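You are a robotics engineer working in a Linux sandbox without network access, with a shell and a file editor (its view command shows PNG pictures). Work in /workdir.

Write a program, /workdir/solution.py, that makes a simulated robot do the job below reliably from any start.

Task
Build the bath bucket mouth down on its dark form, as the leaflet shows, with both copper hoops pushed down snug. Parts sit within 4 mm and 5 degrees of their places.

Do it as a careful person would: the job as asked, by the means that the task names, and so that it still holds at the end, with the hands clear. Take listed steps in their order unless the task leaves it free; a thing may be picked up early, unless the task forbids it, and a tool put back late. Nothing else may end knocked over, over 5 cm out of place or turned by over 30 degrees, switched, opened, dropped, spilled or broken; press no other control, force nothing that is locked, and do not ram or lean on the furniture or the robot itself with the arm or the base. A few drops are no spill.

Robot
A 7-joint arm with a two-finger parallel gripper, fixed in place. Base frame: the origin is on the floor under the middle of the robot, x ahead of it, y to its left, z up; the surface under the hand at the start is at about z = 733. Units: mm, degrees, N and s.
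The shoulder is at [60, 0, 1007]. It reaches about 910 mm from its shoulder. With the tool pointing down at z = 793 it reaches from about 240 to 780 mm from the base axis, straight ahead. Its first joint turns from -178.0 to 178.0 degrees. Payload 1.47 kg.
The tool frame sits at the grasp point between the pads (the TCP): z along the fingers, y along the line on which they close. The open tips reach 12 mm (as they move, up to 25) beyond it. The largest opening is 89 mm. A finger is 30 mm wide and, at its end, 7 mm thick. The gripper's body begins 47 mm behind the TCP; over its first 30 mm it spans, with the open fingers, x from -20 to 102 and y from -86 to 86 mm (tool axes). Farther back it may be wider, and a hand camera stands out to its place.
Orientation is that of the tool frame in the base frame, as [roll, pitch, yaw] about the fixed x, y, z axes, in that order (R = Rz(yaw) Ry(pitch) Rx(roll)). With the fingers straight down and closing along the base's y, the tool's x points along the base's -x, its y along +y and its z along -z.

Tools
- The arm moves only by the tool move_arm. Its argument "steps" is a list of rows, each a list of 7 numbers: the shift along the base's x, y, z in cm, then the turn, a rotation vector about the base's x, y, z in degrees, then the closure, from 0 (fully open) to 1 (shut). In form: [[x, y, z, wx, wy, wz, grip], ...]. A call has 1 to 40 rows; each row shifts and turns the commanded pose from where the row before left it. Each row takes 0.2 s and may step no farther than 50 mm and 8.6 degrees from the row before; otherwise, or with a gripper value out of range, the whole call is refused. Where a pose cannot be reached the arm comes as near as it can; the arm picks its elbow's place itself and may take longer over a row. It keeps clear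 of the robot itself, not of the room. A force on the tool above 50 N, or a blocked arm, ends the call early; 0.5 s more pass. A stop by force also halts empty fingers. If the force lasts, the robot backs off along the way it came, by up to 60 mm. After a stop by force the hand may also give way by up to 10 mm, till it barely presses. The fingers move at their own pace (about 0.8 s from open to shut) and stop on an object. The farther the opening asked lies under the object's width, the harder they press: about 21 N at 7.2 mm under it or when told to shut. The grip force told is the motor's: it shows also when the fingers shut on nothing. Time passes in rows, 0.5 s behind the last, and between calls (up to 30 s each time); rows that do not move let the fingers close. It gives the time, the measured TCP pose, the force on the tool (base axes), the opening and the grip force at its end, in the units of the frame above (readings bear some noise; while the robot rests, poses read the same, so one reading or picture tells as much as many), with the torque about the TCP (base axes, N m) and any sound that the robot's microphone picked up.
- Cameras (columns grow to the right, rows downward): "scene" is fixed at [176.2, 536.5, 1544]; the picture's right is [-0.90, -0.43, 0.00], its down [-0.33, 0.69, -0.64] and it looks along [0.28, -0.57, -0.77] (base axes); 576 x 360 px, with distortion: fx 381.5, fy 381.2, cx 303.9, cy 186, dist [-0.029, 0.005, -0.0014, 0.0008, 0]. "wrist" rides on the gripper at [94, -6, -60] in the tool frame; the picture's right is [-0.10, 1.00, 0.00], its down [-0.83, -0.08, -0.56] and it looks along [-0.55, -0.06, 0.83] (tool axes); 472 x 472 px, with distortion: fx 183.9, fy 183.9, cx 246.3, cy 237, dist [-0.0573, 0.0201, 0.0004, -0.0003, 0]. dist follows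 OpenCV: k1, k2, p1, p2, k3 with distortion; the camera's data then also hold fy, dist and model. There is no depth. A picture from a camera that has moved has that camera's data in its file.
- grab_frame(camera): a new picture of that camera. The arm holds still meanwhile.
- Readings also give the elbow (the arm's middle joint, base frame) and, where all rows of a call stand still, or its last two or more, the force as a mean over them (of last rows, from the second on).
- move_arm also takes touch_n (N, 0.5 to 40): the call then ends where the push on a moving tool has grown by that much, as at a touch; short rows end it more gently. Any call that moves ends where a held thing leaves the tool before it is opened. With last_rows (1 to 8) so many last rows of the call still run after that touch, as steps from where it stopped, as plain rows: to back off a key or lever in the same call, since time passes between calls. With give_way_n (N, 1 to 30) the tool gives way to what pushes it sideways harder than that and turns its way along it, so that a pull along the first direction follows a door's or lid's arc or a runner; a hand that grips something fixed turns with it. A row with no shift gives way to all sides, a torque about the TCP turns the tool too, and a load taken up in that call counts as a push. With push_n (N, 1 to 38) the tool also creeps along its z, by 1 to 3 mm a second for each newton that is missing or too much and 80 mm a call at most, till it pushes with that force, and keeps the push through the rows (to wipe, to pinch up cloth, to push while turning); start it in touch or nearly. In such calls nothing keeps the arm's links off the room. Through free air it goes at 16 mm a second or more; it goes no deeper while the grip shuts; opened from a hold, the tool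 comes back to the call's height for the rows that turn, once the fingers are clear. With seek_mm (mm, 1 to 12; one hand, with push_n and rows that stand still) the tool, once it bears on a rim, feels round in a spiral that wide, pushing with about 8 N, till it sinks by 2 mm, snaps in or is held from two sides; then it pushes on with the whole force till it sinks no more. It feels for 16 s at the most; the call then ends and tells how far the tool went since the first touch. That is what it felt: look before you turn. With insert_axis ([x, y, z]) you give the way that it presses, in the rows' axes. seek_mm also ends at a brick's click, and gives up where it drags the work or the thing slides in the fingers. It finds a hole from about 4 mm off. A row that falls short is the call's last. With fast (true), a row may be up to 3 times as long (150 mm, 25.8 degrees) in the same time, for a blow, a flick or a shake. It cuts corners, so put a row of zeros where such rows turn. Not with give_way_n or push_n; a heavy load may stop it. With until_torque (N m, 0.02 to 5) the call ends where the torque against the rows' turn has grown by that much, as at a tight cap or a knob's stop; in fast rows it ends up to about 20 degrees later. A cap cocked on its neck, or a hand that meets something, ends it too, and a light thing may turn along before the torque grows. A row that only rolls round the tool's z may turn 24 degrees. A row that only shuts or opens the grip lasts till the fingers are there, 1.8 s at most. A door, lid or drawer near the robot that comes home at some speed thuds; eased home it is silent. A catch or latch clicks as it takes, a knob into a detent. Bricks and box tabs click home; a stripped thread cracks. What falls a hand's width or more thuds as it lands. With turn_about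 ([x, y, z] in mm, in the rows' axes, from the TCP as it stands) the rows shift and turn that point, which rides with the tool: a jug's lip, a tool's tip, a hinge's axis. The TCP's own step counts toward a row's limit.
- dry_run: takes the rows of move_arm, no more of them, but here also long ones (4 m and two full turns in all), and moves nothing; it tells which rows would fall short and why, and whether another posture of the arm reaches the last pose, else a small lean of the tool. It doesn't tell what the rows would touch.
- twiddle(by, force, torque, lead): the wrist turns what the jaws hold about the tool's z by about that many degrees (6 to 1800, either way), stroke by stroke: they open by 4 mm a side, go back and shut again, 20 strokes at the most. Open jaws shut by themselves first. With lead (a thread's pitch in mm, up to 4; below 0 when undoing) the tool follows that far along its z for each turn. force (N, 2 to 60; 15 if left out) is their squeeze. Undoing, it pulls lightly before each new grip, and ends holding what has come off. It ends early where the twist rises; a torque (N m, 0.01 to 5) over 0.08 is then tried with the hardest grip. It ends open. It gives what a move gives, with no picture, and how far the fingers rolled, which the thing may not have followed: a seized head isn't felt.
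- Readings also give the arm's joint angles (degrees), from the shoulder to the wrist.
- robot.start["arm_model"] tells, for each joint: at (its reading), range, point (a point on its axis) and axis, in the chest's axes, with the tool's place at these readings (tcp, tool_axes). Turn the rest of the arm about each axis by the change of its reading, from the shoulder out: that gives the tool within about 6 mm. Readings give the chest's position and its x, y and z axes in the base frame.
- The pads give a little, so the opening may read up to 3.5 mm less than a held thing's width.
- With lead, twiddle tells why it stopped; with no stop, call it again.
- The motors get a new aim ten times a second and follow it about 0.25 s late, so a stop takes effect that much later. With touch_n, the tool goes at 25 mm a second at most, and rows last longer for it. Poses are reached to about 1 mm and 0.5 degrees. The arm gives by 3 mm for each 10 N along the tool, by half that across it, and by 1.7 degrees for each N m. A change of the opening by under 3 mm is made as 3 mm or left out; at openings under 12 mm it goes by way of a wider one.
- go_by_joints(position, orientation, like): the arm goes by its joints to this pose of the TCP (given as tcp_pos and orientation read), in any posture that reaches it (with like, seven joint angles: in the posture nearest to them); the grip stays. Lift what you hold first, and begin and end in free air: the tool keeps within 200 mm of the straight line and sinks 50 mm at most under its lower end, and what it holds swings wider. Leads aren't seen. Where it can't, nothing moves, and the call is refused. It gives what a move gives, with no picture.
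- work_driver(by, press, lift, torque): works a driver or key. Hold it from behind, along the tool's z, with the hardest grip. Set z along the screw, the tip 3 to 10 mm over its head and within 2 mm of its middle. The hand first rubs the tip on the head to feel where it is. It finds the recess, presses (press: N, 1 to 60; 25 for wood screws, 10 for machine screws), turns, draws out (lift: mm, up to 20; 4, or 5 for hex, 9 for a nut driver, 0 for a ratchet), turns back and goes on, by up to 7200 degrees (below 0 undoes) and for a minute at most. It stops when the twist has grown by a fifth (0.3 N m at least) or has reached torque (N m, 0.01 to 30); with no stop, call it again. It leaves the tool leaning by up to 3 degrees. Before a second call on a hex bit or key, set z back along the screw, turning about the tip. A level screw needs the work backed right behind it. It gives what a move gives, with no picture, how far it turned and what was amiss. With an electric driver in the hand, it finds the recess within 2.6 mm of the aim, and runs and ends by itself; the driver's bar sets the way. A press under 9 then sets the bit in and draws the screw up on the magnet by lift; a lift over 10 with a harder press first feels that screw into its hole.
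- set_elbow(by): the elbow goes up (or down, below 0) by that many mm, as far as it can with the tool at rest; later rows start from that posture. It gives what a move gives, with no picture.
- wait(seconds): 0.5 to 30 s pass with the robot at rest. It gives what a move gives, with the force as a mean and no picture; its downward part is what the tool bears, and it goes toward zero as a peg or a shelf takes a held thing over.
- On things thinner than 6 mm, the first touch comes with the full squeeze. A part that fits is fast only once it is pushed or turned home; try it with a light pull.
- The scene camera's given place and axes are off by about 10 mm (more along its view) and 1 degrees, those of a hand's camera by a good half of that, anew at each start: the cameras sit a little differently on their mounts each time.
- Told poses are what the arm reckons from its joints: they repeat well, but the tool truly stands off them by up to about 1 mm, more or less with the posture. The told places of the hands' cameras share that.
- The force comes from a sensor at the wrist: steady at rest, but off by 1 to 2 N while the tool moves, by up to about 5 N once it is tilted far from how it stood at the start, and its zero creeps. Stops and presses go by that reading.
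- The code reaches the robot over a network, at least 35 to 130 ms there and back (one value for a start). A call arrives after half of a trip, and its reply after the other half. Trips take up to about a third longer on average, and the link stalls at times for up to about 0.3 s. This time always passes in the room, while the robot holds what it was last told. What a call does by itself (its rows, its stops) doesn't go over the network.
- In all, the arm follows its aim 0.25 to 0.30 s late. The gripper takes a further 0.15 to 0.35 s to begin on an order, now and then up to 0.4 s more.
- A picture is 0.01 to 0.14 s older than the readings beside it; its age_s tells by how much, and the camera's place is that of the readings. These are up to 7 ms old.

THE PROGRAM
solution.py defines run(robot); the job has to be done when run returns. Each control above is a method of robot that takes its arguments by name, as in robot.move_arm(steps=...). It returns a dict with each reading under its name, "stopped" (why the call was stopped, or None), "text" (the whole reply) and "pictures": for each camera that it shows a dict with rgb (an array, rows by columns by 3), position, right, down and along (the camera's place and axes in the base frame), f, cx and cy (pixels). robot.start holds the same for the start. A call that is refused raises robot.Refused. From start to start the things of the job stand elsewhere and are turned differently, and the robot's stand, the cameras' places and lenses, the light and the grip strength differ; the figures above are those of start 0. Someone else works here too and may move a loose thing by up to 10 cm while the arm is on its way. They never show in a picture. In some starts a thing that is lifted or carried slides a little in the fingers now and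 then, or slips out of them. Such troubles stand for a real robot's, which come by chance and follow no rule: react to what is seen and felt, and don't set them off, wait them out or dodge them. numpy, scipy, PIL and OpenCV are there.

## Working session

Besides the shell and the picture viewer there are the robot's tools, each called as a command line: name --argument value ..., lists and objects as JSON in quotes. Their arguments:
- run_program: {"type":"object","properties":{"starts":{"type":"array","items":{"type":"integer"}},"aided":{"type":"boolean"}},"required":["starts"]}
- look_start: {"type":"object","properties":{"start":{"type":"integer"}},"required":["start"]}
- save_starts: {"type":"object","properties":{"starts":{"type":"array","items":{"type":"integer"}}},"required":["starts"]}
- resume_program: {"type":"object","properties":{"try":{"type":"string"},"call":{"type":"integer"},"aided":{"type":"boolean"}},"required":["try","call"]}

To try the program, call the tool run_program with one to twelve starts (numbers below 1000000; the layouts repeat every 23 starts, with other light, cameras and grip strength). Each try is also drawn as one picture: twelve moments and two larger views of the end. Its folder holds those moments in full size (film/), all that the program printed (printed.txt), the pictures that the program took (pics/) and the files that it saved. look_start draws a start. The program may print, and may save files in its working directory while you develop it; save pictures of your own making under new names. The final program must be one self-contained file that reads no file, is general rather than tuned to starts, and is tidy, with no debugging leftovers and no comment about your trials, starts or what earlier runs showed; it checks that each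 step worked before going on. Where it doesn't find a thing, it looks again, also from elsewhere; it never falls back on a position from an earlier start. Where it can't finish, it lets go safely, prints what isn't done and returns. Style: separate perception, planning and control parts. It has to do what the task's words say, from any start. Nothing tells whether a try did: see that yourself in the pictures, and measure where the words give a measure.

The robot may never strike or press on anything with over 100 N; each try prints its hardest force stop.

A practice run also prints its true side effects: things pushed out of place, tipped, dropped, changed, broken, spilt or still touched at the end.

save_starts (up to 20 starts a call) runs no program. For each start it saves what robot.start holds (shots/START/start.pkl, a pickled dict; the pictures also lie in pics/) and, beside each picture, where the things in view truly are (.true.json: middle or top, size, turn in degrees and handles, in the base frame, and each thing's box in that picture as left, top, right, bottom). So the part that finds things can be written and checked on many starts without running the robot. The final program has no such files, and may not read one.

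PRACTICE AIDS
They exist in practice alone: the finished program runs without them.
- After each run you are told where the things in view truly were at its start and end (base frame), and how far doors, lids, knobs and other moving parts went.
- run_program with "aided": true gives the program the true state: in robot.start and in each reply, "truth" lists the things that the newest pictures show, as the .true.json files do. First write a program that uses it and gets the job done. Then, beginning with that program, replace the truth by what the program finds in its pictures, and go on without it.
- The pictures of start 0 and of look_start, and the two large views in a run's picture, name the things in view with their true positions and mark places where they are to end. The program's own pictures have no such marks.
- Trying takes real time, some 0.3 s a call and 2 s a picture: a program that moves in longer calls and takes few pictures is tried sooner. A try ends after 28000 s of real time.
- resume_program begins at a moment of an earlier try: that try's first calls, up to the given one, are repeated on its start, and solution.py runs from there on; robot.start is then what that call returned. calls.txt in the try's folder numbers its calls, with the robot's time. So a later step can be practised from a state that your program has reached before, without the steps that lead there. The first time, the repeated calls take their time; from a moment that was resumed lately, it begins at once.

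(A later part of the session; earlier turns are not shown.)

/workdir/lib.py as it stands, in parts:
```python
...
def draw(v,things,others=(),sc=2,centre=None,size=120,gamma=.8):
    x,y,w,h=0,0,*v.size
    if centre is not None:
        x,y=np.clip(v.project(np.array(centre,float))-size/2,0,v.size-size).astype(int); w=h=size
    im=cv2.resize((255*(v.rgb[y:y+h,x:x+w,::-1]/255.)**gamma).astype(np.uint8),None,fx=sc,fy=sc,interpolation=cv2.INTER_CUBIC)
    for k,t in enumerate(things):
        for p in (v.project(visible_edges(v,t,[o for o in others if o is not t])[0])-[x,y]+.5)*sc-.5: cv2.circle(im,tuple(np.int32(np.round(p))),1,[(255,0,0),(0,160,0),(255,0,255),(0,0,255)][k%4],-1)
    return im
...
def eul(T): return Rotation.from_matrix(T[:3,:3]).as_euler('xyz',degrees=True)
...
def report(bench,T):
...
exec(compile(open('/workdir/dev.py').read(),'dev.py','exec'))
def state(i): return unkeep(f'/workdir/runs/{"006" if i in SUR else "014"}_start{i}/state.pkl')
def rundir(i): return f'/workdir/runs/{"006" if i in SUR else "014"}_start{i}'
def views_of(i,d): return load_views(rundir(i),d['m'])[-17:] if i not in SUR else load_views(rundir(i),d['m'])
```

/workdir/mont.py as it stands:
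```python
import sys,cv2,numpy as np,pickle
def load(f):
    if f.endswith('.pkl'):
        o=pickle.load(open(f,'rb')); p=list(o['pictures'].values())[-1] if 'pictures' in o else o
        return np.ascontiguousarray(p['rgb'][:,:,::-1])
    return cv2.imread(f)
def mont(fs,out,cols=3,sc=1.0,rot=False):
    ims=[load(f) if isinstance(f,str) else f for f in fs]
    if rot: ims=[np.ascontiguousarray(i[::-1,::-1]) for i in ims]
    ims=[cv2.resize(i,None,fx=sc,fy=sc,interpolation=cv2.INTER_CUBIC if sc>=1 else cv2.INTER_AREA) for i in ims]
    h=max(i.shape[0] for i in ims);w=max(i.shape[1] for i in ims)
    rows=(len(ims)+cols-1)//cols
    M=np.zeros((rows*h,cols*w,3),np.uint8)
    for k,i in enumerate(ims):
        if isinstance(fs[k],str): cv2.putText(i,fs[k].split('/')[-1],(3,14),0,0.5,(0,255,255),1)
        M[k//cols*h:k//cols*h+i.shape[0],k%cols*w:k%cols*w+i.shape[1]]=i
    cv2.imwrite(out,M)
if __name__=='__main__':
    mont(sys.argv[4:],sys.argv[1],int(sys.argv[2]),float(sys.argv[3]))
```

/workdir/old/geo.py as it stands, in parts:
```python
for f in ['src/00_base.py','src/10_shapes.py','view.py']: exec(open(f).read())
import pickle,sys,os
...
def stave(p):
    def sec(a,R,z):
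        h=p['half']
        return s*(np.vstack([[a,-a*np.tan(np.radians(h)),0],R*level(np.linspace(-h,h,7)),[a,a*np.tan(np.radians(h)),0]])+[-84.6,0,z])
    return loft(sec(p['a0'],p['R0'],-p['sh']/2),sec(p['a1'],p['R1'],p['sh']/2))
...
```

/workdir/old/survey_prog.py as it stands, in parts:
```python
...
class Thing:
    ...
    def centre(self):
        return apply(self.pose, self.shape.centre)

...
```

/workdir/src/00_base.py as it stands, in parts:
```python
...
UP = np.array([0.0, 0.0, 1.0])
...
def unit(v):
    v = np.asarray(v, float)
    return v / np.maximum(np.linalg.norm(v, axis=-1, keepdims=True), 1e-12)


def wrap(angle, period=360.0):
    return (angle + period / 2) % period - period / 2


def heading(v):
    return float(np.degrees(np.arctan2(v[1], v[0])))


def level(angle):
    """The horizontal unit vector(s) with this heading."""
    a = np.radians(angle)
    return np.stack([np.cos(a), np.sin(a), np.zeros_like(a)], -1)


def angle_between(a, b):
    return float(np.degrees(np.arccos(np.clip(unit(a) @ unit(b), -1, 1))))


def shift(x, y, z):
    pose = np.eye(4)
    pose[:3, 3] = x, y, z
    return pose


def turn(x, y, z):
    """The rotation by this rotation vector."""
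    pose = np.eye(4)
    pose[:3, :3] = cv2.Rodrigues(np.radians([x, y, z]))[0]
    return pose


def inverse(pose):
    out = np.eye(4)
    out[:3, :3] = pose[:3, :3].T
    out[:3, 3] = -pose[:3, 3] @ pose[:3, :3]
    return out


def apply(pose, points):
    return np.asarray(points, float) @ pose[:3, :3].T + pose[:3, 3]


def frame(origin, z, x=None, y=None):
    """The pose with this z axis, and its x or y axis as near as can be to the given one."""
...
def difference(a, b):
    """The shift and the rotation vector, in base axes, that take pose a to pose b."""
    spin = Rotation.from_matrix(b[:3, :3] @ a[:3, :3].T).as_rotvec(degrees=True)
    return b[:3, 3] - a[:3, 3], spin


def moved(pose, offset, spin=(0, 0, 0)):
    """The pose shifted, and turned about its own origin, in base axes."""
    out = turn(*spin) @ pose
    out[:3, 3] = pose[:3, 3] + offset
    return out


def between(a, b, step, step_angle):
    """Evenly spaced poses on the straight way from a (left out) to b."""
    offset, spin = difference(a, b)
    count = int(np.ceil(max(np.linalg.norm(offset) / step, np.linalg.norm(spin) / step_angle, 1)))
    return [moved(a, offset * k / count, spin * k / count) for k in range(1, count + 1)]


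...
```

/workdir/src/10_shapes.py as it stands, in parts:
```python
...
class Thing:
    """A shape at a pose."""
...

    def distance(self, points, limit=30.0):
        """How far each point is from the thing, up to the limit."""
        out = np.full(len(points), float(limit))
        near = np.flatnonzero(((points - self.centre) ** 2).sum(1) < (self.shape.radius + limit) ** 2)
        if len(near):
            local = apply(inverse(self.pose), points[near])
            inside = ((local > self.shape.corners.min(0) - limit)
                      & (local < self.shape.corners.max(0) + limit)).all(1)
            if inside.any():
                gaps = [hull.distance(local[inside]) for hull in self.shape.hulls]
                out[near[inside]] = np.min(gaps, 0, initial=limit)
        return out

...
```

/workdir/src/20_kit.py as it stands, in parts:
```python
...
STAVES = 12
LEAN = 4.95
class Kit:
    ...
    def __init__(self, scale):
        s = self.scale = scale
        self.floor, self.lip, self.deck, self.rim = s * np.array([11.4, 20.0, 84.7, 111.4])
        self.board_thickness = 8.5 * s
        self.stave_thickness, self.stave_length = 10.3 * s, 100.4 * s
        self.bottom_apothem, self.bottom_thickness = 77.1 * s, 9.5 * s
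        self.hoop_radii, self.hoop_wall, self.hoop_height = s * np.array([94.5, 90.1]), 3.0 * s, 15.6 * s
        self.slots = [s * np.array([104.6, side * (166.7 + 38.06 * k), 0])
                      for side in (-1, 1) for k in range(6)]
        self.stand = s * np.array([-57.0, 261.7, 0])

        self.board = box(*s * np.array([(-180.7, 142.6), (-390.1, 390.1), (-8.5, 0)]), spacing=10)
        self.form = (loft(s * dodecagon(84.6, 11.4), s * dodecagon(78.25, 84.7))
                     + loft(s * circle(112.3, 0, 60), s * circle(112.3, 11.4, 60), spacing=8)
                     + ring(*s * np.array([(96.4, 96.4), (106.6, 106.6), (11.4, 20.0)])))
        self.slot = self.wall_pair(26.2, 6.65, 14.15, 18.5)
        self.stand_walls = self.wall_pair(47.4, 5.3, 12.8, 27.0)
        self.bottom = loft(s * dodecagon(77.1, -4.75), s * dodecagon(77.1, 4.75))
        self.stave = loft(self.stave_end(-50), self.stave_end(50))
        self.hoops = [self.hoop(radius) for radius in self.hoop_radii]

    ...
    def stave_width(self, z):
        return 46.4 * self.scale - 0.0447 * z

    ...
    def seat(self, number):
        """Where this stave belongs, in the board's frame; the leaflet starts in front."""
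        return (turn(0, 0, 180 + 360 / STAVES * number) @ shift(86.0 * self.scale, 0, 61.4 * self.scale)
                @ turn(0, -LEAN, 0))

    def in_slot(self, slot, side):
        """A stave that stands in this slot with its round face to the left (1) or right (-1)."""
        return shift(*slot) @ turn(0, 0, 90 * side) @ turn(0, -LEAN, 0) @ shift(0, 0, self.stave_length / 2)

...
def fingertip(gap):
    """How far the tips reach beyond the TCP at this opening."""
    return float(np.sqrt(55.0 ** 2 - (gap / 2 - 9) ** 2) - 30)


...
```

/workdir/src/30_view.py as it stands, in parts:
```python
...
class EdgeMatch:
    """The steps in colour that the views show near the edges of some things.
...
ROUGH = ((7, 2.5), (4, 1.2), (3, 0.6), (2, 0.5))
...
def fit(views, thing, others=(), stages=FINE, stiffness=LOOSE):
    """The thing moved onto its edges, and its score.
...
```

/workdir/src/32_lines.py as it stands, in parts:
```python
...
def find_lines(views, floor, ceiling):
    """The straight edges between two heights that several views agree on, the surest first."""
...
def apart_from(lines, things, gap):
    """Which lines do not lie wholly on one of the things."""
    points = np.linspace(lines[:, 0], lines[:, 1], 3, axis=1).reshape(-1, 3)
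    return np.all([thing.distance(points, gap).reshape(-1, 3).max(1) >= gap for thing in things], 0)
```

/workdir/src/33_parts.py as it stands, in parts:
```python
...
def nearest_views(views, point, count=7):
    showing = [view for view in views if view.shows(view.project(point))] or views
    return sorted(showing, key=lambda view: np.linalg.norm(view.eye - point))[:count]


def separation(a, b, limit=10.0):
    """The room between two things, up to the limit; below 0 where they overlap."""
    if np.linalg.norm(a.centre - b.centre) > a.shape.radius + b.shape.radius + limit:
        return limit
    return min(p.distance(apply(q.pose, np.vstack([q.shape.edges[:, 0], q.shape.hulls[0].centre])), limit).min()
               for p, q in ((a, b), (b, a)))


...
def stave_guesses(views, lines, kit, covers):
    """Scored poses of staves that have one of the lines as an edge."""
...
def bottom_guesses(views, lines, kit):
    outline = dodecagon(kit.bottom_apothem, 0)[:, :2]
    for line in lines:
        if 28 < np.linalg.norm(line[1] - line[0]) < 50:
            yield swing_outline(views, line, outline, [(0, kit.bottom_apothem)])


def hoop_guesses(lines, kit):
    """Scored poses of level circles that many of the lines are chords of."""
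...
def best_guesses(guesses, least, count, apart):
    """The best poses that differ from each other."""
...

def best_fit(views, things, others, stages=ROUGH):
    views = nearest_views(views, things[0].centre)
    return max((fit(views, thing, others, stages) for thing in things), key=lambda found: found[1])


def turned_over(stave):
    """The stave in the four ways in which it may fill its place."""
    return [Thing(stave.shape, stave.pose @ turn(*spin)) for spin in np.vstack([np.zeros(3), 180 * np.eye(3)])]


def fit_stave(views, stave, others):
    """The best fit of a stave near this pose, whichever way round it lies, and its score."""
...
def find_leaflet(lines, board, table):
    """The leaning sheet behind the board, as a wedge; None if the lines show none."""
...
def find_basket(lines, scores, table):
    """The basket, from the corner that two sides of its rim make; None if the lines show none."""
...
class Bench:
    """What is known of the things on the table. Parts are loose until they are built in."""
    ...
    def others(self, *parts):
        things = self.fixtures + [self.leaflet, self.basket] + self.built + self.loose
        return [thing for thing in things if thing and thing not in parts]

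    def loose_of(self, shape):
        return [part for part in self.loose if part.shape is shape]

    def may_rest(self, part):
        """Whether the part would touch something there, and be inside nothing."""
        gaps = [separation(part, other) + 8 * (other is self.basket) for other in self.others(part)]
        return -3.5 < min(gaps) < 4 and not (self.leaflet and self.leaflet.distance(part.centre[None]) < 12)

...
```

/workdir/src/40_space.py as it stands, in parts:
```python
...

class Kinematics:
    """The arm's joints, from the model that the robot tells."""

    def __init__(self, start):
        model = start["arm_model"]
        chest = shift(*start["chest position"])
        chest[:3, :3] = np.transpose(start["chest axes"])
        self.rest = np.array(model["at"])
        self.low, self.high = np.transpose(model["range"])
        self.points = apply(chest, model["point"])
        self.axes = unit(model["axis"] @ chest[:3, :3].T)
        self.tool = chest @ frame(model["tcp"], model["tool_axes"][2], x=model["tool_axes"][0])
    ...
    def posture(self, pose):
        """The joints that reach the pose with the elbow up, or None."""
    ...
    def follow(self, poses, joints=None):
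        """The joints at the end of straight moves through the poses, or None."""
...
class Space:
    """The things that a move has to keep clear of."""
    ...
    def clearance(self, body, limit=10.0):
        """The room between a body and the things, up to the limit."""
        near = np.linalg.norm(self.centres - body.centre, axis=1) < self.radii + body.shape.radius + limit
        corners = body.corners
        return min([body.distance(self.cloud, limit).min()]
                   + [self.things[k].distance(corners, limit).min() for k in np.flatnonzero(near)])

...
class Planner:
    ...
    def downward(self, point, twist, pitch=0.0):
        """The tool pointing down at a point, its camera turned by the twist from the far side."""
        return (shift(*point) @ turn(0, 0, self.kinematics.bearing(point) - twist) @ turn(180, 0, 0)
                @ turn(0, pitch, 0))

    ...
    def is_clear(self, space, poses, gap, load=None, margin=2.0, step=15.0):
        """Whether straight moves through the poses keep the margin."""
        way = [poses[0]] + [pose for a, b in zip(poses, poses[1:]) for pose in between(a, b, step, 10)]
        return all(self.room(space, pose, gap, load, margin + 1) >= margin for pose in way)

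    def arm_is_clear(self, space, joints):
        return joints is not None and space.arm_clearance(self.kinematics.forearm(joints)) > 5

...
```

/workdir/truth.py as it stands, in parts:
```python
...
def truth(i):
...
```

```bash
cd /workdir && cat > src/41_grips.py <<'E'
# ======================================================================================
# Planning: grips
# ======================================================================================

# In the part's frame, `local` is the tool's pose at the deepest and `give` how far it may stay short.
Grip = collections.namedtuple("Grip", "cost local give width")
# `pose` is the tool's pose on the part, `before` the one that it comes from.
Grasp = collections.namedtuple("Grasp", "grip pose before opening")

BOTTOM_DEPTH = 20.0
SIDE_BITE = 7.0


def pinch(cost, tips, width, give):
    """The grip whose fingertips are at this pose."""
    return Grip(cost, tips @ shift(0, 0, -fingertip(width)), -give * tips[:3, 2], width)


def face_grips(kit):
    """Grips on the two faces of a stave's narrow end, which stands clear of the bucket's bottom."""
    for tilt, flip in itertools.product((0, 10, -10, 20, -20, 30, -30), (90, -90)):
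        depth = 13.5 * kit.scale - 15 * abs(np.sin(np.radians(tilt)))
        tips = shift(0, 0, kit.stave_length / 2 - depth) @ turn(180 + tilt, 0, 0) @ turn(0, 0, flip)
        yield pinch(abs(tilt), tips, kit.stave_thickness, 3)


def side_grip(kit, face, tilt, along, flip, roll):
    """A grip across a stave's width, from over one face (1: round, -1: flat).

    The tool leans towards the narrow end by the tilt, and sideways by the roll.
    """
    sine, cosine, sense = abs(np.sin(np.radians(tilt))) + 1e-6, np.cos(np.radians(tilt)), np.copysign(1, tilt)
    behind, ahead = 4 * sine / cosine, min(4 * cosine / sine, 30)
    corner = np.array([2.1 * kit.scale - face * SIDE_BITE, 0, along + sense * (ahead - behind) / 2])
    tips = frame(corner + 15 * np.array([face * sine, 0, -sense * cosine]), (-face * cosine, 0, -sense * sine),
                 y=(0, flip, 0)) @ turn(roll, 0, 0)
    width = kit.stave_width(along)
    give = SIDE_BITE - 2 - face * width / 2 * abs(np.radians(roll))
    cost = abs(tilt) / 5 + abs(along) / 5 + 4 * abs(roll)
    return pinch(cost, tips, width, 0)._replace(give=np.array([face * give, 0, 0]))


def side_grips(kit, stave, tilts, alongs):
    faces = [face for face in (1, -1) if face * stave.pose[2, 0] > -0.3]
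    return [side_grip(kit, *way) for way in itertools.product(faces, tilts, alongs, (1, -1), (0, 4, -4, 8, -8))]


def bottom_grips(kit):
    """Grips on the bottom's faces, over the side that its x axis points to."""
    return [pinch(0, frame((kit.bottom_apothem - BOTTOM_DEPTH, 0, 0), (-1, 0, 0), y=flip * UP),
                  kit.bottom_thickness, 1) for flip in (1, -1)]


def deepest(planner, space, part, grip):
    """The tool's pose in this grip, as deep as there is room for; None if that is too shallow."""
    give, short = part.pose[:3, :3] @ grip.give, 0.0
    while short <= np.linalg.norm(give):
        pose = moved(part.pose @ grip.local, short * unit(give))
        room = planner.room(space, pose, grip.width, limit=1.0)
        if room > -0.7:
            return pose
        short -= room + 0.5
    return None


def grasps(planner, space, part, grips):
    """Those of the grips that the arm can reach and the hand has room for, the cheapest first."""
    for grip in sorted(grips, key=lambda grip: grip.cost):
        pose = part.pose @ grip.local
        if pose[2, 2] > -0.3 or not planner.arm_is_clear(space, planner.kinematics.posture(pose)):
            continue
        pose = deepest(planner, space, part, grip)
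        if pose is None:
            continue
        for spare, before in itertools.product((14, 9, 5), (pose @ shift(0, 0, -28), moved(pose, 28 * UP))):
            if (planner.is_clear(space, [pose, before], grip.width + spare + 2, margin=-0.3, step=6)
                    and planner.kinematics.follow([before, pose, moved(pose, LIFT * UP)]) is not None):
                yield Grasp(grip, pose, before, grip.width + spare)
                break


def presses(planner, point):
    """Poses in which the lowest edge of the shut fingertips bears on a point, the most upright first."""
    corners = np.array([(x, y, fingertip(0)) for x in (-15, 15) for y in (-7, 7)])
    for lean, twist in itertools.product((0, 12, 24, 36, 48), (90, -90, 0, 150, -150)):
        outward = np.cross(level(planner.kinematics.bearing(point)), UP)
        pose = moved(planner.downward(point, twist), np.zeros(3), lean * outward)
        tips = apply(pose, corners)
        yield moved(pose, point - tips[tips[:, 2] < tips[:, 2].min() + 0.5].mean(0))


E
cat > src/42_plans.py <<'E'
# ======================================================================================
# Planning: what to do with which part
# ======================================================================================

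# A part is gripped, lifted by the vector `lift` and set down at the pose `place`.
Transfer = collections.namedtuple("Transfer", "part grasp lift place")
# The fingertips bear on a part with the tool at the pose `press`, and slide it to the pose `place`.
Slide = collections.namedtuple("Slide", "part press place")


class Strategy:
    """Finds the next move for a part. Each method gives None where it sees no way."""

    def __init__(self, planner, bench):
        self.planner, self.bench, self.kit = planner, bench, bench.kit

    def way_out(self, space, part):
        """A lift that takes nothing else along."""
        least = min(space.clearance(part), 0) - 1.2
        for way in [UP] + list(unit(UP + 0.4 * level(np.arange(0, 360, 45)))):
            if all(space.clearance(part.moved(lift * way)) > least for lift in np.arange(3, LIFT, 4)):
                return LIFT * way
        return None

    def can_set_down(self, space, load, width, place):
        planner, pose = self.planner, place @ inverse(load.pose)
        above, behind = moved(pose, LIFT * UP), pose @ shift(0, 0, -LIFT)
        return (pose[2, 2] < 0.1 and planner.is_clear(space, [pose, behind], width + 16, margin=1.5, step=LIFT)
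                and planner.arm_is_clear(space, planner.kinematics.follow([above, behind, pose]))
                and planner.room(space, above, width, load) > 0)

    def transfers(self, part, grips, places, without=None):
        """The ways to take the part in one of the grips to one of the places."""
        space = Space(self.bench.others(part, without))
        lift = self.way_out(space, part)
        for grasp in itertools.islice(grasps(self.planner, space, part, grips), 0 if lift is None else 25):
            load = Thing(part.shape, inverse(grasp.pose) @ part.pose)
            for place in places:
                if self.can_set_down(space, load, grasp.grip.width, place):
                    yield Transfer(part, grasp, lift, place)

    def free_places(self, part, places, least):
        """Those of the places that leave this much room to the other loose parts, the roomiest first."""
        rivals = [other for other in self.bench.loose if other is not part]
        rooms = [min([separation(Thing(part.shape, place), other, 60.0) for other in rivals], default=60)
                 for place in places]
        return [places[k] for k in np.argsort(np.negative(rooms), kind="stable") if rooms[k] > least]

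    def to_seat(self, stave, number):
        return next(self.transfers(stave, face_grips(self.kit), [self.bench.board @ self.kit.seat(number)]), None)

    def to_slot(self, stave, without=None):
        """Stands a stave up in a rack, where its narrow end can be taken by the faces."""
        kit = self.kit
        places = [self.bench.board @ kit.in_slot(slot, side, 2.0) for slot in kit.slots for side in (1, -1)]
        grips = side_grips(kit, stave, (14, 22, 35, 45, 55), (18, 30))
        if not self.bench.is_racked(stave):
            grips += face_grips(kit)
        return next(self.transfers(stave, grips, self.free_places(without or stave, places, 12), without), None)

    def to_flat(self, stave):
        """Lays a stave down at a spot from which it can be stood up."""
        kit, board = self.kit, self.bench.board
        spots = [(*kit.slots[k][:2], kit.slot_height, yaw) for k in (2, 3, 8, 9) for yaw in (90, 270)]
        spots += itertools.product((10, -60, -130), (-170, 170, -250, -330, 330), [0], range(0, 360, 45))
        lying = shift(0, 0, kit.stave_thickness / 2) @ turn(0, np.copysign(90, -stave.pose[2, 0]), 0)
        places = [board @ shift(x, y, z + HOVER) @ turn(0, 0, yaw) @ lying for x, y, z, yaw in spots]
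        fixed = Space(self.bench.fixtures)
        places = [place for place in places if fixed.clearance(Thing(kit.stave, place)) > HOVER - 0.5]
        grips = side_grips(kit, stave, (0, 14, -14, 24, -24, 35, -35, 45, -45, 55, -55), (0, 15, -15, 30, -30))
        dead_ends = set()
        for move in self.transfers(stave, grips, self.free_places(stave, places, 20)):
            if id(move.place) not in dead_ends and self.to_slot(Thing(kit.stave, move.place).moved(-HOVER * UP), stave):
                return move
            dead_ends.add(id(move.place))
        return None

    def slide(self, part, points, place):
        """Slides a lying part to the place, bearing on it at one of the points."""
        planner, space = self.planner, Space(self.bench.others(part))
        for poses in zip(*(presses(planner, point) for point in points)):
            for press in poses:
                end = place @ inverse(part.pose) @ press
                way = [press @ shift(0, 0, -28), press, end, end @ shift(0, 0, -28)]
                if (planner.arm_is_clear(space, planner.kinematics.follow(way))
                        and planner.is_clear(space, way, 0, margin=2.5, step=8)):
                    return Slide(part, press, place)
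        return None

    def into_the_open(self, stave):
        """Slides a stave to where it can be gripped."""
        space = Space(self.bench.others(stave))
        least = min(space.clearance(stave.moved(2 * UP)), 1) - 0.7
        grips = [grip for grip in side_grips(self.kit, stave, (0, 24, -24, 45, -45), (0, 15, -15)) if grip.cost < 15]
        changes = itertools.product((20, 45, 70), range(0, 360, 45), (0, 25, -25, 50, -50))
        for way, bearing, spin in sorted(changes, key=lambda change: change[0] + 3 * abs(change[2])):
            goal = stave.moved(way * level(bearing), spin * UP)
            if (all(space.clearance(Thing(stave.shape, pose).moved(2 * UP)) > least
                    for pose in between(stave.pose, goal.pose, 5, 5))
                    and self.way_out(space, goal) is not None and any(grasps(self.planner, space, goal, grips))):
                move = self.slide(stave, [stave.top(stave.centre)], goal.pose)
                if move:
                    return move
        return None


E
python - <<'E'
s=open('src/10_shapes.py').read()
s=s.replace('''    def distance(self, points, limit=30.0):''','''    def moved(self, offset, spin=(0, 0, 0)):
        return Thing(self.shape, moved(self.pose, offset, spin))

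    def top(self, point):
        """The point of the upper surface over a point inside."""
        line = point + np.arange(0, 60, 0.2)[:, None] * UP
        return line[np.argmax(self.distance(line) > 0)]

    def distance(self, points, limit=30.0):''')
open('src/10_shapes.py','w').write(s)
s=open('src/20_kit.py').read()
s=s.replace("def in_slot(self, slot, side):","def in_slot(self, slot, side, lean=6.0):").replace("@ turn(0, 0, 90 * side) @ turn(0, -LEAN, 0)","@ turn(0, 0, 90 * side) @ turn(0, -lean, 0)")
s=s.replace("self.board_thickness = 8.5 * s","self.board_thickness, self.slot_height = 8.5 * s, 18.5 * s")
open('src/20_kit.py','w').write(s)
s=open('src/40_space.py').read()
s=s.replace("=====\n\n\nclass Kinematics","=====\n\nLIFT = 36.0\nHOVER = 6.0\n\n\nclass Kinematics")
open('src/40_space.py','w').write(s)
s=open('src/33_parts.py').read()
old=s[s.index("    def may_rest(self"):]
new='''    def is_racked(self, stave):
        foot = apply(inverse(self.board) @ stave.pose, (0, 0, -self.kit.stave_length / 2))
        return stave.pose[2, 2] > 0.97 and np.linalg.norm(foot - self.kit.slots, axis=1).min() < 8

    def may_rest(self, part):
        """Whether the part would touch something there, and be inside nothing."""
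        gap = min(separation(part, other) for other in self.others(part, self.basket, self.leaflet))
        return -3.5 < gap < 4 and all(thing.distance(part.centre[None]) > least
                                      for thing, least in ((self.leaflet, 12), (self.basket, -6)) if thing)

    def survey(self, views):
        """Finds all loose parts and obstacles anew."""
        kit, board, earlier, self.loose = self.kit, self.board, self.loose, []
        lines, scores = find_lines(views, self.table_height - 5, self.table_height + 185)

        def unexplained(count=400):
            return lines[apart_from(lines, self.others(), 3)][:count]

        def seen_before(*shapes):
            return [part.pose for part in earlier if part.shape in shapes]

        self.leaflet = self.leaflet or find_leaflet(lines, board, self.table_height)
        aside = apart_from(lines, self.others(), 15)
        aside &= kit.board.hulls[0].distance(apply(inverse(board), lines) * (1, 1, 0)).min(1) > 0
        self.basket = self.basket or find_basket(lines[aside], scores[aside], self.table_height)

        if self.lacks(kit.bottom):
            poses = best_guesses(bottom_guesses(views, unexplained(), kit), 0.3, 6, 8) + seen_before(kit.bottom)
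            poses += [board @ shift(*kit.stand) @ shift(x, y, kit.bottom_apothem) @ turn(90, 0, 0)
                      for x in (-10, 10) for y in (-20, 0, 20)]
            self.adopt(views, [Thing(kit.bottom, pose @ shift(0, 0, z)) for pose in poses for z in (-4, 4)], 0.5)
        poses = best_guesses(hoop_guesses(unexplained(900), kit), 0.12, 6, 30) + seen_before(*kit.hoops)
        self.adopt(views, [Thing(hoop, pose) for pose in poses for hoop in kit.hoops if self.lacks(hoop)], 0.42)
        poses = [board @ shift(x, 0, 0) @ kit.in_slot(slot, np.sign(slot[1]))
                 for slot in kit.slots for x in (-24, -12, 0, 12, 24)] + seen_before(kit.stave)
        covers = []
        for _ in range(2):
            if self.lacks(kit.stave):
                poses += best_guesses(stave_guesses(views, unexplained(), kit, covers), 0.45, 30, 8)
                self.adopt(views, [Thing(kit.stave, pose) for pose in poses], 0.5)
                poses, covers = [], self.others(*self.fixtures, self.leaflet, self.basket)

    def lacks(self, shape):
        return sum(thing.shape is shape for thing in self.others()) < (STAVES if shape is self.kit.stave else 1)

    def adopt(self, views, guesses, least):
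        """Takes in the guesses that the views bear out, the surest first."""
        fits = [best_fit(views, [guess], self.others()) for guess in guesses]
        is_stave = bool(guesses) and guesses[0].shape is self.kit.stave
        if is_stave:
            poses = best_guesses([(score, part.pose) for part, score in fits], 0.28, 30, 4)
            fits = [best_fit(views, turned_over(Thing(self.kit.stave, pose)), self.others()) for pose in poses]
        for part, _ in sorted(fits, key=lambda found: -found[1]):
            twins = [other for other in self.others() if abs(other.shape.radius / part.shape.radius - 1) < 0.1
                     and np.linalg.norm(part.centre - other.centre) < 0.15 * part.shape.radius]
            if self.lacks(part.shape) and not twins:
                part, score = best_fit(views, [part], self.others())
                if is_stave and score > 0.4:
                    part, score = fit_stave(views, part, self.others())
                if score > least and self.may_rest(part):
                    self.loose.append(part)


'''
open('src/33_parts.py','w').write(s.replace(old,new))
E
cat > m3.py <<'E'
from lib import *
def one(i):
    d,b,pl=state(i); V=views_of(i,d); b=Bench(b.kit,b.board); t0=time.time(); b.survey(V)
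    for t in b.loose: t.score=EdgeMatch(nearest_views(V,t.centre),[t],b.others(t),2).score()
    k=b.kit; kinds={k.stave:0,k.bottom:1,k.hoops[0]:2,k.hoops[1]:3}
    d['loose']=[(kinds[t.shape],t.pose) for t in b.loose]; pickle.dump(d,open(rundir(i)+'/state.pkl','wb'))
    S=b.loose_of(k.stave); m=min(np.linalg.norm(p.centre-q.centre) for p,q in itertools.combinations(S,2))
    return f'{i} {time.time()-t0:.0f}s {m:.0f} '+report(b,truth(i))
from multiprocessing import Pool
for r in Pool(2).imap(one,[int(a) for a in sys.argv[1:]] or range(23)): print(r,flush=True)
E
python m3.py
```

```text
0 51s 37 11/12 bottom:0.78:1.1 large:0.63:1.1 small:0.58:1.0 !0.63:1.4:2/2 !0.62:1.4:2/1
1 27s 38 12/12 bottom:0.85:1.3 small:0.71:1.6 large:0.68:1.2
2 26s 38 12/12 bottom:0.82:1.2 large:0.75:1.4 small:0.68:2.0
3 26s 37 12/12 bottom:0.81:1.3 large:0.73:0.8 small:0.68:2.2
4 26s 39 12/12 bottom:0.85:0.5 small:0.77:0.6 large:0.73:0.8
5 25s 38 12/12 bottom:0.88:1.3 small:0.75:1.0 large:0.72:1.0
6 26s 37 12/12 bottom:0.81:1.5 large:0.70:1.1 small:0.70:0.9
7 28s 37 12/12 bottom:0.87:0.9 small:0.67:1.1 large:0.65:0.8 !0.64:1.2:90/90
8 27s 40 12/12 bottom:0.80:0.9 small:0.71:1.2 large:0.63:1.3 !0.62:0.6:2/2 !0.63:0.9:2/2 !0.63:1.2:100/99 !0.58:1.1:2/2 !0.65:1.2:90/90
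9 27s 37 12/12 bottom:0.80:1.0 small:0.66:0.6 large:0.65:0.5
10 43s 39 12/12 bottom:0.85:0.3 small:0.81:0.7 large:0.75:0.2
11 29s 39 12/12 bottom:0.83:1.5 large:0.73:1.1 small:0.62:2.2 !0.65:3.2:2/2 !0.62:1.7:2/1 !0.62:2.6:95/95
12 30s 39 12/12 bottom:0.86:0.6 large:0.65:0.7 small:0.63:0.5
13 29s 38 12/12 bottom:0.87:1.5 small:0.78:1.1 large:0.73:1.2
14 29s 38 12/12 bottom:0.85:0.6 large:0.72:0.7 small:0.70:0.9
15 24s 37 12/12 bottom:0.82:1.0 small:0.68:1.2 large:0.62:1.3
16 49s 39 11/12 bottom:0.85:1.4 small:0.68:1.1 large:0.67:1.9
17 24s 37 12/12 bottom:0.79:1.5 small:0.72:1.1 large:0.68:1.7
18 25s 37 12/12 bottom:0.85:0.2 small:0.66:0.8 large:0.65:0.8 !0.63:0.6:95/95
19 53s 39 11/12 bottom:0.83:1.5 small:0.72:2.0 large:0.67:2.1
20 26s 38 12/12 bottom:0.83:0.5 large:0.75:0.6 small:0.69:0.8
21 27s 37 12/12 bottom:0.80:0.2 small:0.78:1.0 large:0.68:0.8
22 26s 39 12/12 bottom:0.81:1.9 small:0.76:1.7 large:0.72:2.1
```

```bash
cd /workdir && cat > m2.py <<'E'
from lib import *
ims=[]
for i in (0,16,19):
    d,b,pl=state(i); V=views_of(i,d); k=b.kit
    for x in truth(i):
        if 'stave' in x['name'] and min(np.linalg.norm(t.centre-x['centre']) for t in b.loose)>4:
            c=np.array(x['centre']); print(i,x,apply(inverse(b.board),c))
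            ims+=[draw(v,[],b.others(),sc=2,centre=c,size=130) for v in nearest_views(V,c)[:5]]
            G=[Thing(k.stave,shift(*c)@turn(0,0,y)@turn(0,x['tilt']-5,0)) for y in range(0,360,15)]
            t,s=best_fit(V,G,b.others()); t,s=fit_stave(V,t,b.others()); print(s,t.centre,t.pose[2,:3],b.may_rest(t))
mont(ims,'v/a.png',5)
E
python m2.py
```

```text
0 {'name': 'bucket stave', 'centre': [634.0, 211.0, 738.0], 'size': [19.0, 48.0, 99.0], 'yaw': 129.0, 'tilt': 95, 'foot_top_z': [722.0, 755.0], 'box': [171, 223, 214, 259]} [196.54 346.47  -2.08]
0.5510070810573319 [633.22 210.38 740.42] [-0.99 -0.11  0.07] False
16 {'name': 'bucket stave', 'centre': [271.0, 765.0, 738.0], 'size': [20.0, 50.0, 103.0], 'yaw': -150.0, 'tilt': 100, 'foot_top_z': [718.0, 757.0], 'box': [162, 203, 194, 229]} [196.51 337.31   2.02]
0.6562320541989316 [272.6  765.32 735.03] [ 0.99  0.14 -0.08] False
19 {'name': 'bucket stave', 'centre': [585.0, 264.0, 794.0], 'size': [20.0, 51.0, 105.0], 'yaw': 94.0, 'tilt': 5, 'foot_top_z': [741.0, 847.0], 'box': [233, 53, 249, 85]} [133.13 312.45  52.54]
0.6950482318919851 [583.6  265.46 793.92] [0. 0. 1.] True
```

View /workdir/v/a.png

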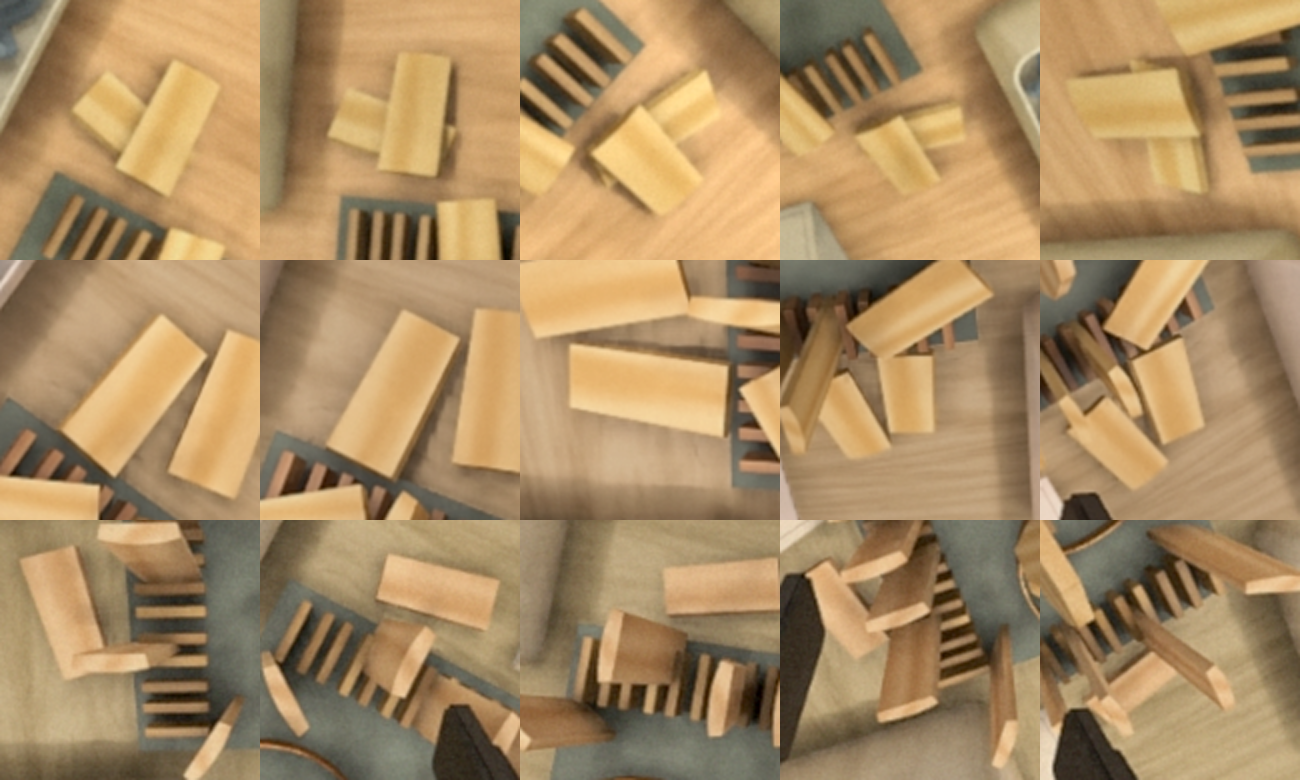

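```bash
cd /workdir && cat > m2.py <<'E'
from lib import *
for i,c in ((16,(271,765,738)),(19,(585,264,794))):
    d,b,pl=state(i); V=views_of(i,d); k=b.kit; c=np.array(c)
    lines,sc=find_lines(V,b.table_height-5,b.table_height+185)
    L=lines[apart_from(lines,b.others(),3)]
    G=[Thing(k.stave,shift(*c)@turn(0,0,y)@turn(0,95 if i==16 else 0,0)) for y in range(0,360,15)]
    t,s=best_fit(V,G,b.others()); t,s=fit_stave(V,t,b.others())
    print(i,len(L),[(n,round(separation(t,o),1)) for n,o in enumerate(b.others()) if separation(t,o)<5],b.leaflet.distance(t.centre[None]),eul(b.board))
    print([(n,round(np.linalg.norm(l[0]-l[1]))) for n,l in enumerate(L) if t.distance(l).max()<3])
    G=sorted(stave_guesses(V,L[:400],k,b.loose),key=lambda g:-g[0])
    print([(n,round(s,2),round(np.linalg.norm(p[:3,3]-c))) for n,(s,p) in enumerate(G) if np.linalg.norm(p[:3,3]-c)<25])
    print([apply(inverse(b.board),p[:3,3]).astype(int).tolist() for p in best_guesses(G,.45,30,8)])
    print([(apply(inverse(b.board),t.centre).round(1),t.pose[2,:3]) for t in b.loose if np.linalg.norm(t.centre-c)<90])
E
python m2.py
```

```text
16 833 [(0, np.float64(-4.4)), (1, np.float64(-0.7))] [30.] [ 0.    0.   45.84]
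[(1, 87), (3, 97), (6, 106), (124, 37), (277, 102), (395, 98), (651, 52)]
[(0, np.float64(0.84), 3), (1, np.float64(0.83), 2), (2, np.float64(0.81), 3), (3, np.float64(0.81), 4), (4, np.float64(0.81), 2), (5, np.float64(0.81), 3), (6, np.float64(0.8), 5), (7, np.float64(0.77), 4), (9, np.float64(0.76), 5), (10, np.float64(0.76), 3), (11, np.float64(0.75), 5), (13, np.float64(0.74), 5), (15, np.float64(0.72), 3), (18, np.float64(0.72), 1), (22, np.float64(0.7), 7), (23, np.float64(0.7), 7), (26, np.float64(0.68), 7), (28, np.float64(0.66), 4), (44, np.float64(0.63), 6), (51, np.float64(0.62), 4), (67, np.float64(0.6), 5), (72, np.float64(0.59), 11)]
[[196, 334, 2], [36, -231, 10], [223, 273, -2], [148, -190, -14], [145, -157, 16], [-195, -349, -27], [144, 258, 24], [-63, 410, -19], [146, 237, 1], [281, 450, -23], [186, 320, -16], [196, 432, 98], [145, 233, 11], [298, 449, -20], [292, 195, 19], [264, 196, 32], [149, -150, -26], [104, 600, 34], [-183, -124, 13], [322, 467, -44], [-144, -167, 154], [-181, 1, 22], [203, -99, -17], [211, 121, -6], [-116, 398, 165], [217, 147, -19], [-126, 398, 119], [233, 432, 98], [107, 626, 21], [108, 591, -19]]
[(array([225. , 274.1,  -4.4]), array([ 1.  , -0.02, -0.01]))]
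19 936 [(1, np.float64(-0.5)), (13, np.float64(-0.3)), (14, np.float64(-0.3))] [30.] [0.   0.   4.42]
[(0, 33), (1, 38), (18, 22), (23, 31), (103, 35), (546, 51), (589, 68), (683, 74)]
[(39, np.float64(0.6), 4), (50, np.float64(0.59), 5), (79, np.float64(0.57), 7), (83, np.float64(0.57), 12), (134, np.float64(0.53), 8)]
[[-183, -261, 12], [-201, -357, -25], [199, 284, 3], [-181, -316, 17], [146, 432, 44], [-200, -235, -24], [343, 451, -22], [156, 433, 42], [351, 443, -26], [10, 629, 40], [-240, 21, -22], [302, 450, -19], [-214, -209, -56], [146, 7, 26], [146, -12, 27], [100, 600, 58], [174, 427, 72], [103, 501, 71], [109, -236, 54], [203, 421, 116], [-243, 482, -23], [250, 451, -20], [-72, -147, 9], [185, -38, -23], [102, 508, 59], [109, 466, 144], [-246, -81, -32], [-239, 129, -26], [147, 13, 21], [153, -22, -47]]
[(array([ 70.8, 375. ,  51.7]), array([ 0.12, -0.  ,  0.99])), (array([109.4, 249. ,  51.8]), array([0.11, 0.  , 0.99]))]
```

```bash
cd /workdir && python - <<'E'
s=open('src/33_parts.py').read()
s=s.replace('''def best_fit(views, things, others, stages=ROUGH):
    views = nearest_views(views, things[0].centre)
    return max((fit(views, thing, others, stages) for thing in things), key=lambda found: found[1])
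''','''def best_fit(views, things, others, stages=ROUGH):
    """The best fit from these starts, and its score, which is the lower the more it cuts into others."""
    views, fits = nearest_views(views, things[0].centre), []
    for thing in things:
        found, score = fit(views, thing, others, stages)
        overlap = -min([separation(found, other, 0.0) + 1.5 for other in others] + [0])
        fits.append((found, score - 0.03 * min(overlap, 4)))
    return max(fits, key=lambda entry: entry[1])
''')
s=s.replace('''    def may_rest(self, part):''','''    def may_rest(self, part, slack=4.5):''').replace("return -3.5 < gap < 4 and all(thing.distance(part.centre[None]) > least\n                                      for","return abs(gap) < slack and all(thing.distance(part.centre[None]) > least\n                                        for")
s=s.replace('''                poses += best_guesses(stave_guesses(views, unexplained(), kit, covers), 0.45, 30, 8)
''','''                guesses = [(score, pose) for score, pose in stave_guesses(views, unexplained(), kit, covers)
                           if score > 0.4 and self.may_rest(Thing(kit.stave, pose), 11)]
                poses += best_guesses(guesses, 0.4, 40, 8)
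''')
open('src/33_parts.py','w').write(s)
E
python m3.py 0 16 19 8 && cat > m2.py <<'E'
from lib import *
d,b,pl=state(16); V=views_of(16,d); k=b.kit
t=min(b.loose,key=lambda t:np.linalg.norm(t.centre-(271,765,738)))
R=[best_fit(V,[x],b.others(t)) for x in turned_over(t)]
print([(round(s,2),x.centre,x.pose[2,:3]) for x,s in R])
mont([draw(v,[x],b.others(t),sc=3,centre=t.centre,size=100) for x,s in R[:4:3] for v in nearest_views(V,t.centre)[:4]],'v/a.png',4)
E
python m2.py
```

```text
0 40s 37 11/12 bottom:0.78:1.1 large:0.63:1.1 small:0.58:1.0 !0.63:1.4:2/2 !0.62:1.4:2/1
16 24s 39 12/12 bottom:0.85:1.4 small:0.68:1.1 large:0.67:1.9 !0.60:3.0:100/100
19 24s 39 12/12 bottom:0.83:1.5 small:0.72:2.0 large:0.67:2.1
8 23s 40 12/12 bottom:0.80:0.9 small:0.71:1.2 large:0.63:1.3 !0.62:0.6:2/2 !0.63:0.9:2/2 !0.63:1.2:100/99 !0.58:1.1:2/2 !0.65:1.2:90/90
[(0.6, array([272.3 , 763.07, 736.1 ]), array([-1.  ,  0.03, -0.09])), (0.5, array([273.09, 763.7 , 736.46]), array([-1.  ,  0.02,  0.09])), (0.57, array([273.1 , 761.59, 738.12]), array([1.  , 0.02, 0.09])), (np.float64(0.55), array([272.64, 765.28, 735.32]), array([ 0.99,  0.11, -0.09]))]
```

View /workdir/v/a.png

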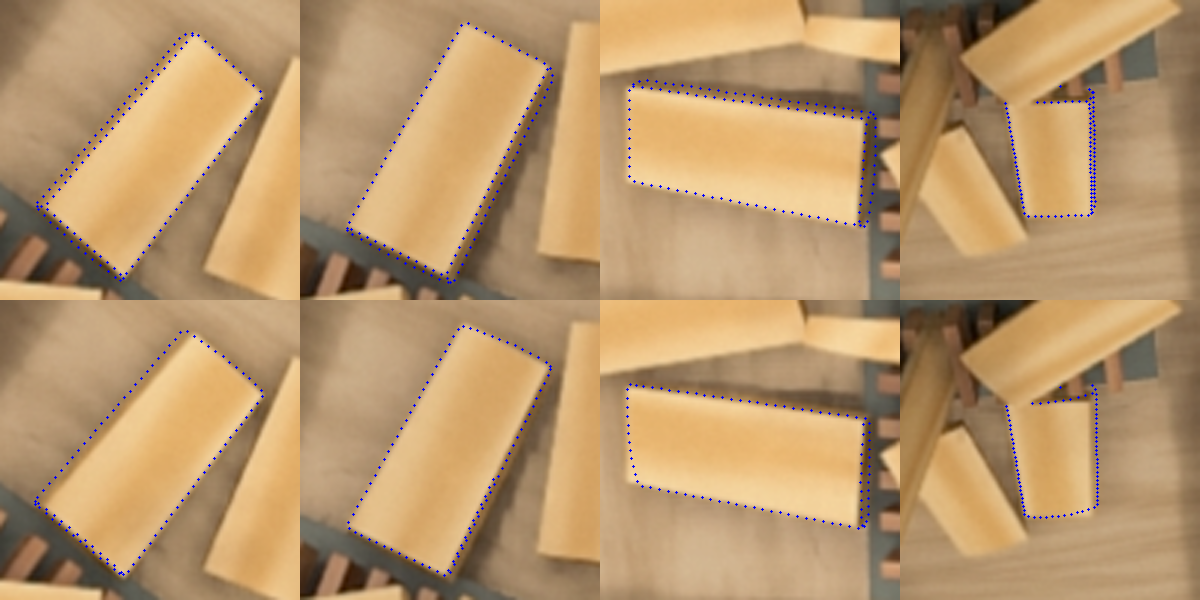

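```bash
cd /workdir && cat > t.py <<'E'
from lib import *
def desc(m):
    L=m.grasp.grip.local
    return f'{"u" if m.part.pose[2,0]>0 else "d"} c{m.grasp.grip.cost:.0f} b{-np.degrees(np.arcsin(L[2,2])):.0f} r{np.degrees(np.arcsin(L[1,2])):.0f} o{m.grasp.opening-m.grasp.grip.width:.0f}'
def one(i):
    d,b,pl=state(i); kit=b.kit; t0=time.time(); out=[]; S=Strategy(pl,b)
    b.loose=[t for t in b.loose if t.shape is not kit.bottom]; b.built=[Thing(kit.bottom,b.board@shift(0,0,kit.deck+5))]
    def nxt():
        T=sorted(b.loose_of(kit.stave),key=lambda t:-t.centre[2]); n=len(b.built)-1
        for name,f in (('seat',lambda t:S.to_seat(t,n)),('slot',S.to_slot),('flat',S.to_flat),('slide',S.into_the_open)):
            for t in T:
                if (m:=f(t)): return name,m
    while len(out)<30 and (r:=nxt()):
        name,m=r; b.loose.remove(m.part)
        if name=='seat': b.built.append(Thing(kit.stave,m.place)); out.append(f'{m.grasp.grip.cost}')
        elif name=='slide': b.loose.append(Thing(kit.stave,m.place)); D=difference(m.part.pose,m.place); out.append(f'SLIDE[{np.linalg.norm(D[0]):.0f} {D[1][2]:.0f} l{angle_between(m.press[:3,2],-UP):.0f}]')
        else: b.loose.append(Thing(kit.stave,m.place).moved(-HOVER*UP*(name=='flat'))); out.append(f'{name}[{desc(m)}]')
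    left=[(apply(inverse(b.board),t.centre).round().astype(int).tolist(),round(np.linalg.norm((t.centre-pl.kinematics.shoulder)[:2])),round(wrap(heading(t.pose[:3,2])-pl.kinematics.bearing(t.centre))),S.way_out(Space(b.others(t)),t) is not None) for t in b.loose_of(kit.stave)]
    im=top(b,sc=.6,size=(500,500)); cv2.putText(im,str(i),(5,20),0,.6,(255,255,255))
    return f'{i} {time.time()-t0:.0f}s '+' '.join(o for o in out if o!='0')+(f' LEFT {left}' if left else ''),im if left else None
from multiprocessing import Pool
ims=[]
for r,im in Pool(2).imap(one,[int(a) for a in sys.argv[1:]] or range(23)): print(r,flush=True); ims+=[im] if im is not None else []
if ims: mont(ims,'v/a.png',5)
E
python t.py
```

```text
0 3s 10 slot[u c6 b14 r0 o14] slot[d c8 b22 r0 o14] slot[u c22 b14 r-4 o14] slot[d c8 b22 r0 o14] SLIDE[20 -25 l0] slot[u c11 b35 r0 o9]
1 1s slot[u c8 b22 r0 o14] slot[d c8 b22 r0 o14] slot[d c24 b22 r4 o14] flat[d c0 b0 r0 o14] slot[d c8 b22 r0 o14]
2 1s slot[u c8 b22 r0 o14] slot[d c22 b14 r4 o14] slot[d c8 b22 r0 o14] flat[d c0 b0 r0 o14] slot[d c8 b22 r0 o14]
3 2s slot[d c8 b22 r0 o14] LEFT [([147, 403, -3], 636, -40, True)]
4 1s flat[u c25 b-45 r-4 o14] slot[u c8 b22 r0 o14] SLIDE[70 0 l12] flat[u c0 b0 r0 o14] slot[u c8 b22 r0 o14]
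5 1s slot[d c43 b35 r8 o5] flat[d c32 b0 r-8 o14] slot[d c8 b22 r0 o14] 10
6 3s slot[u c8 b22 r0 o14] slot[d c8 b22 r0 o14] slot[d c45 b35 r8 o5] flat[d c21 b-24 r-4 o5] slot[d c8 b22 r0 o14]
7 1s slot[d c13 b45 r0 o14] slot[d c42 b22 r-8 o5] slot[d c8 b22 r0 o14] flat[d c25 b-14 r4 o5] slot[d c8 b22 r0 o14]
8 1s slot[u c8 b22 r0 o14] slot[d c25 b14 r-4 o14] flat[d c0 b0 r0 o14] slot[d c8 b22 r0 o14]
9 2s 10 slot[u c8 b22 r0 o14] slot[d c38 b14 r-8 o5] flat[d c0 b0 r0 o14] slot[d c8 b22 r0 o14]
10 4s 10 SLIDE[45 50 l48] flat[u c9 b-45 r0 o14] slot[u c8 b22 r0 o14] SLIDE[70 -25 l24] slot[u c42 b22 r-8 o14]
11 1s slot[d c22 b14 r-4 o9] slot[u c13 b35 r0 o5] flat[u c3 b-14 r0 o5] slot[u c6 b14 r0 o14] flat[d c19 b-14 r4 o5] slot[d c6 b14 r0 o14]
12 1s SLIDE[20 -50 l24] flat[d c5 b-24 r0 o14] slot[d c8 b22 r0 o14] 10
13 2s flat[u c6 b0 r0 o9] slot[u c8 b22 r0 o14] 10 flat[d c0 b0 r0 o5] slot[d c8 b22 r0 o14] flat[d c8 b-24 r0 o14] slot[d c8 b22 r0 o14] flat[u c3 b-14 r0 o14] slot[u c8 b22 r0 o14] 10
14 1s slot[u c8 b22 r0 o14] slot[u c8 b22 r0 o14] flat[d c0 b0 r0 o14] slot[d c8 b22 r0 o14]
15 1s slot[d c8 b22 r0 o14] flat[u c0 b0 r0 o5] slot[u c8 b22 r0 o14]
16 1s slot[u c8 b22 r0 o14] slot[d c8 b22 r0 o9] flat[d c7 b-35 r0 o14] slot[d c8 b22 r0 o14] flat[u c5 b-24 r0 o14] slot[u c8 b22 r0 o14]
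17 2s flat[d c5 b-24 r0 o14] slot[d c11 b35 r0 o14] LEFT [([156, 384, 0], 784, 116, True)]
18 4s 10 flat[d c0 b0 r0 o5] slot[d c11 b35 r0 o14] flat[d c25 b-45 r4 o14] slot[d c24 b22 r4 o14] 20 LEFT [([168, 323, -2], 804, 53, True)]
19 1s slot[d c10 b22 r0 o9] slot[d c22 b14 r4 o14]
20 12s slot[d c24 b22 r-4 o14] flat[d c16 b0 r4 o14] slot[d c8 b22 r0 o14] SLIDE[70 0 l36] flat[u c3 b-14 r0 o14] slot[u c8 b22 r0 o14] LEFT [([74, -123, 6], 520, 60, True)]
21 2s 10 flat[u c0 b0 r0 o14] slot[u c8 b22 r0 o14] 10 flat[d c21 b-24 r4 o14] slot[d c40 b22 r-8 o14]
22 1s slot[u c8 b22 r0 o14] 10 slot[d c8 b22 r0 o9] 10 flat[d c38 b14 r-8 o9] slot[d c8 b22 r0 o14]
```

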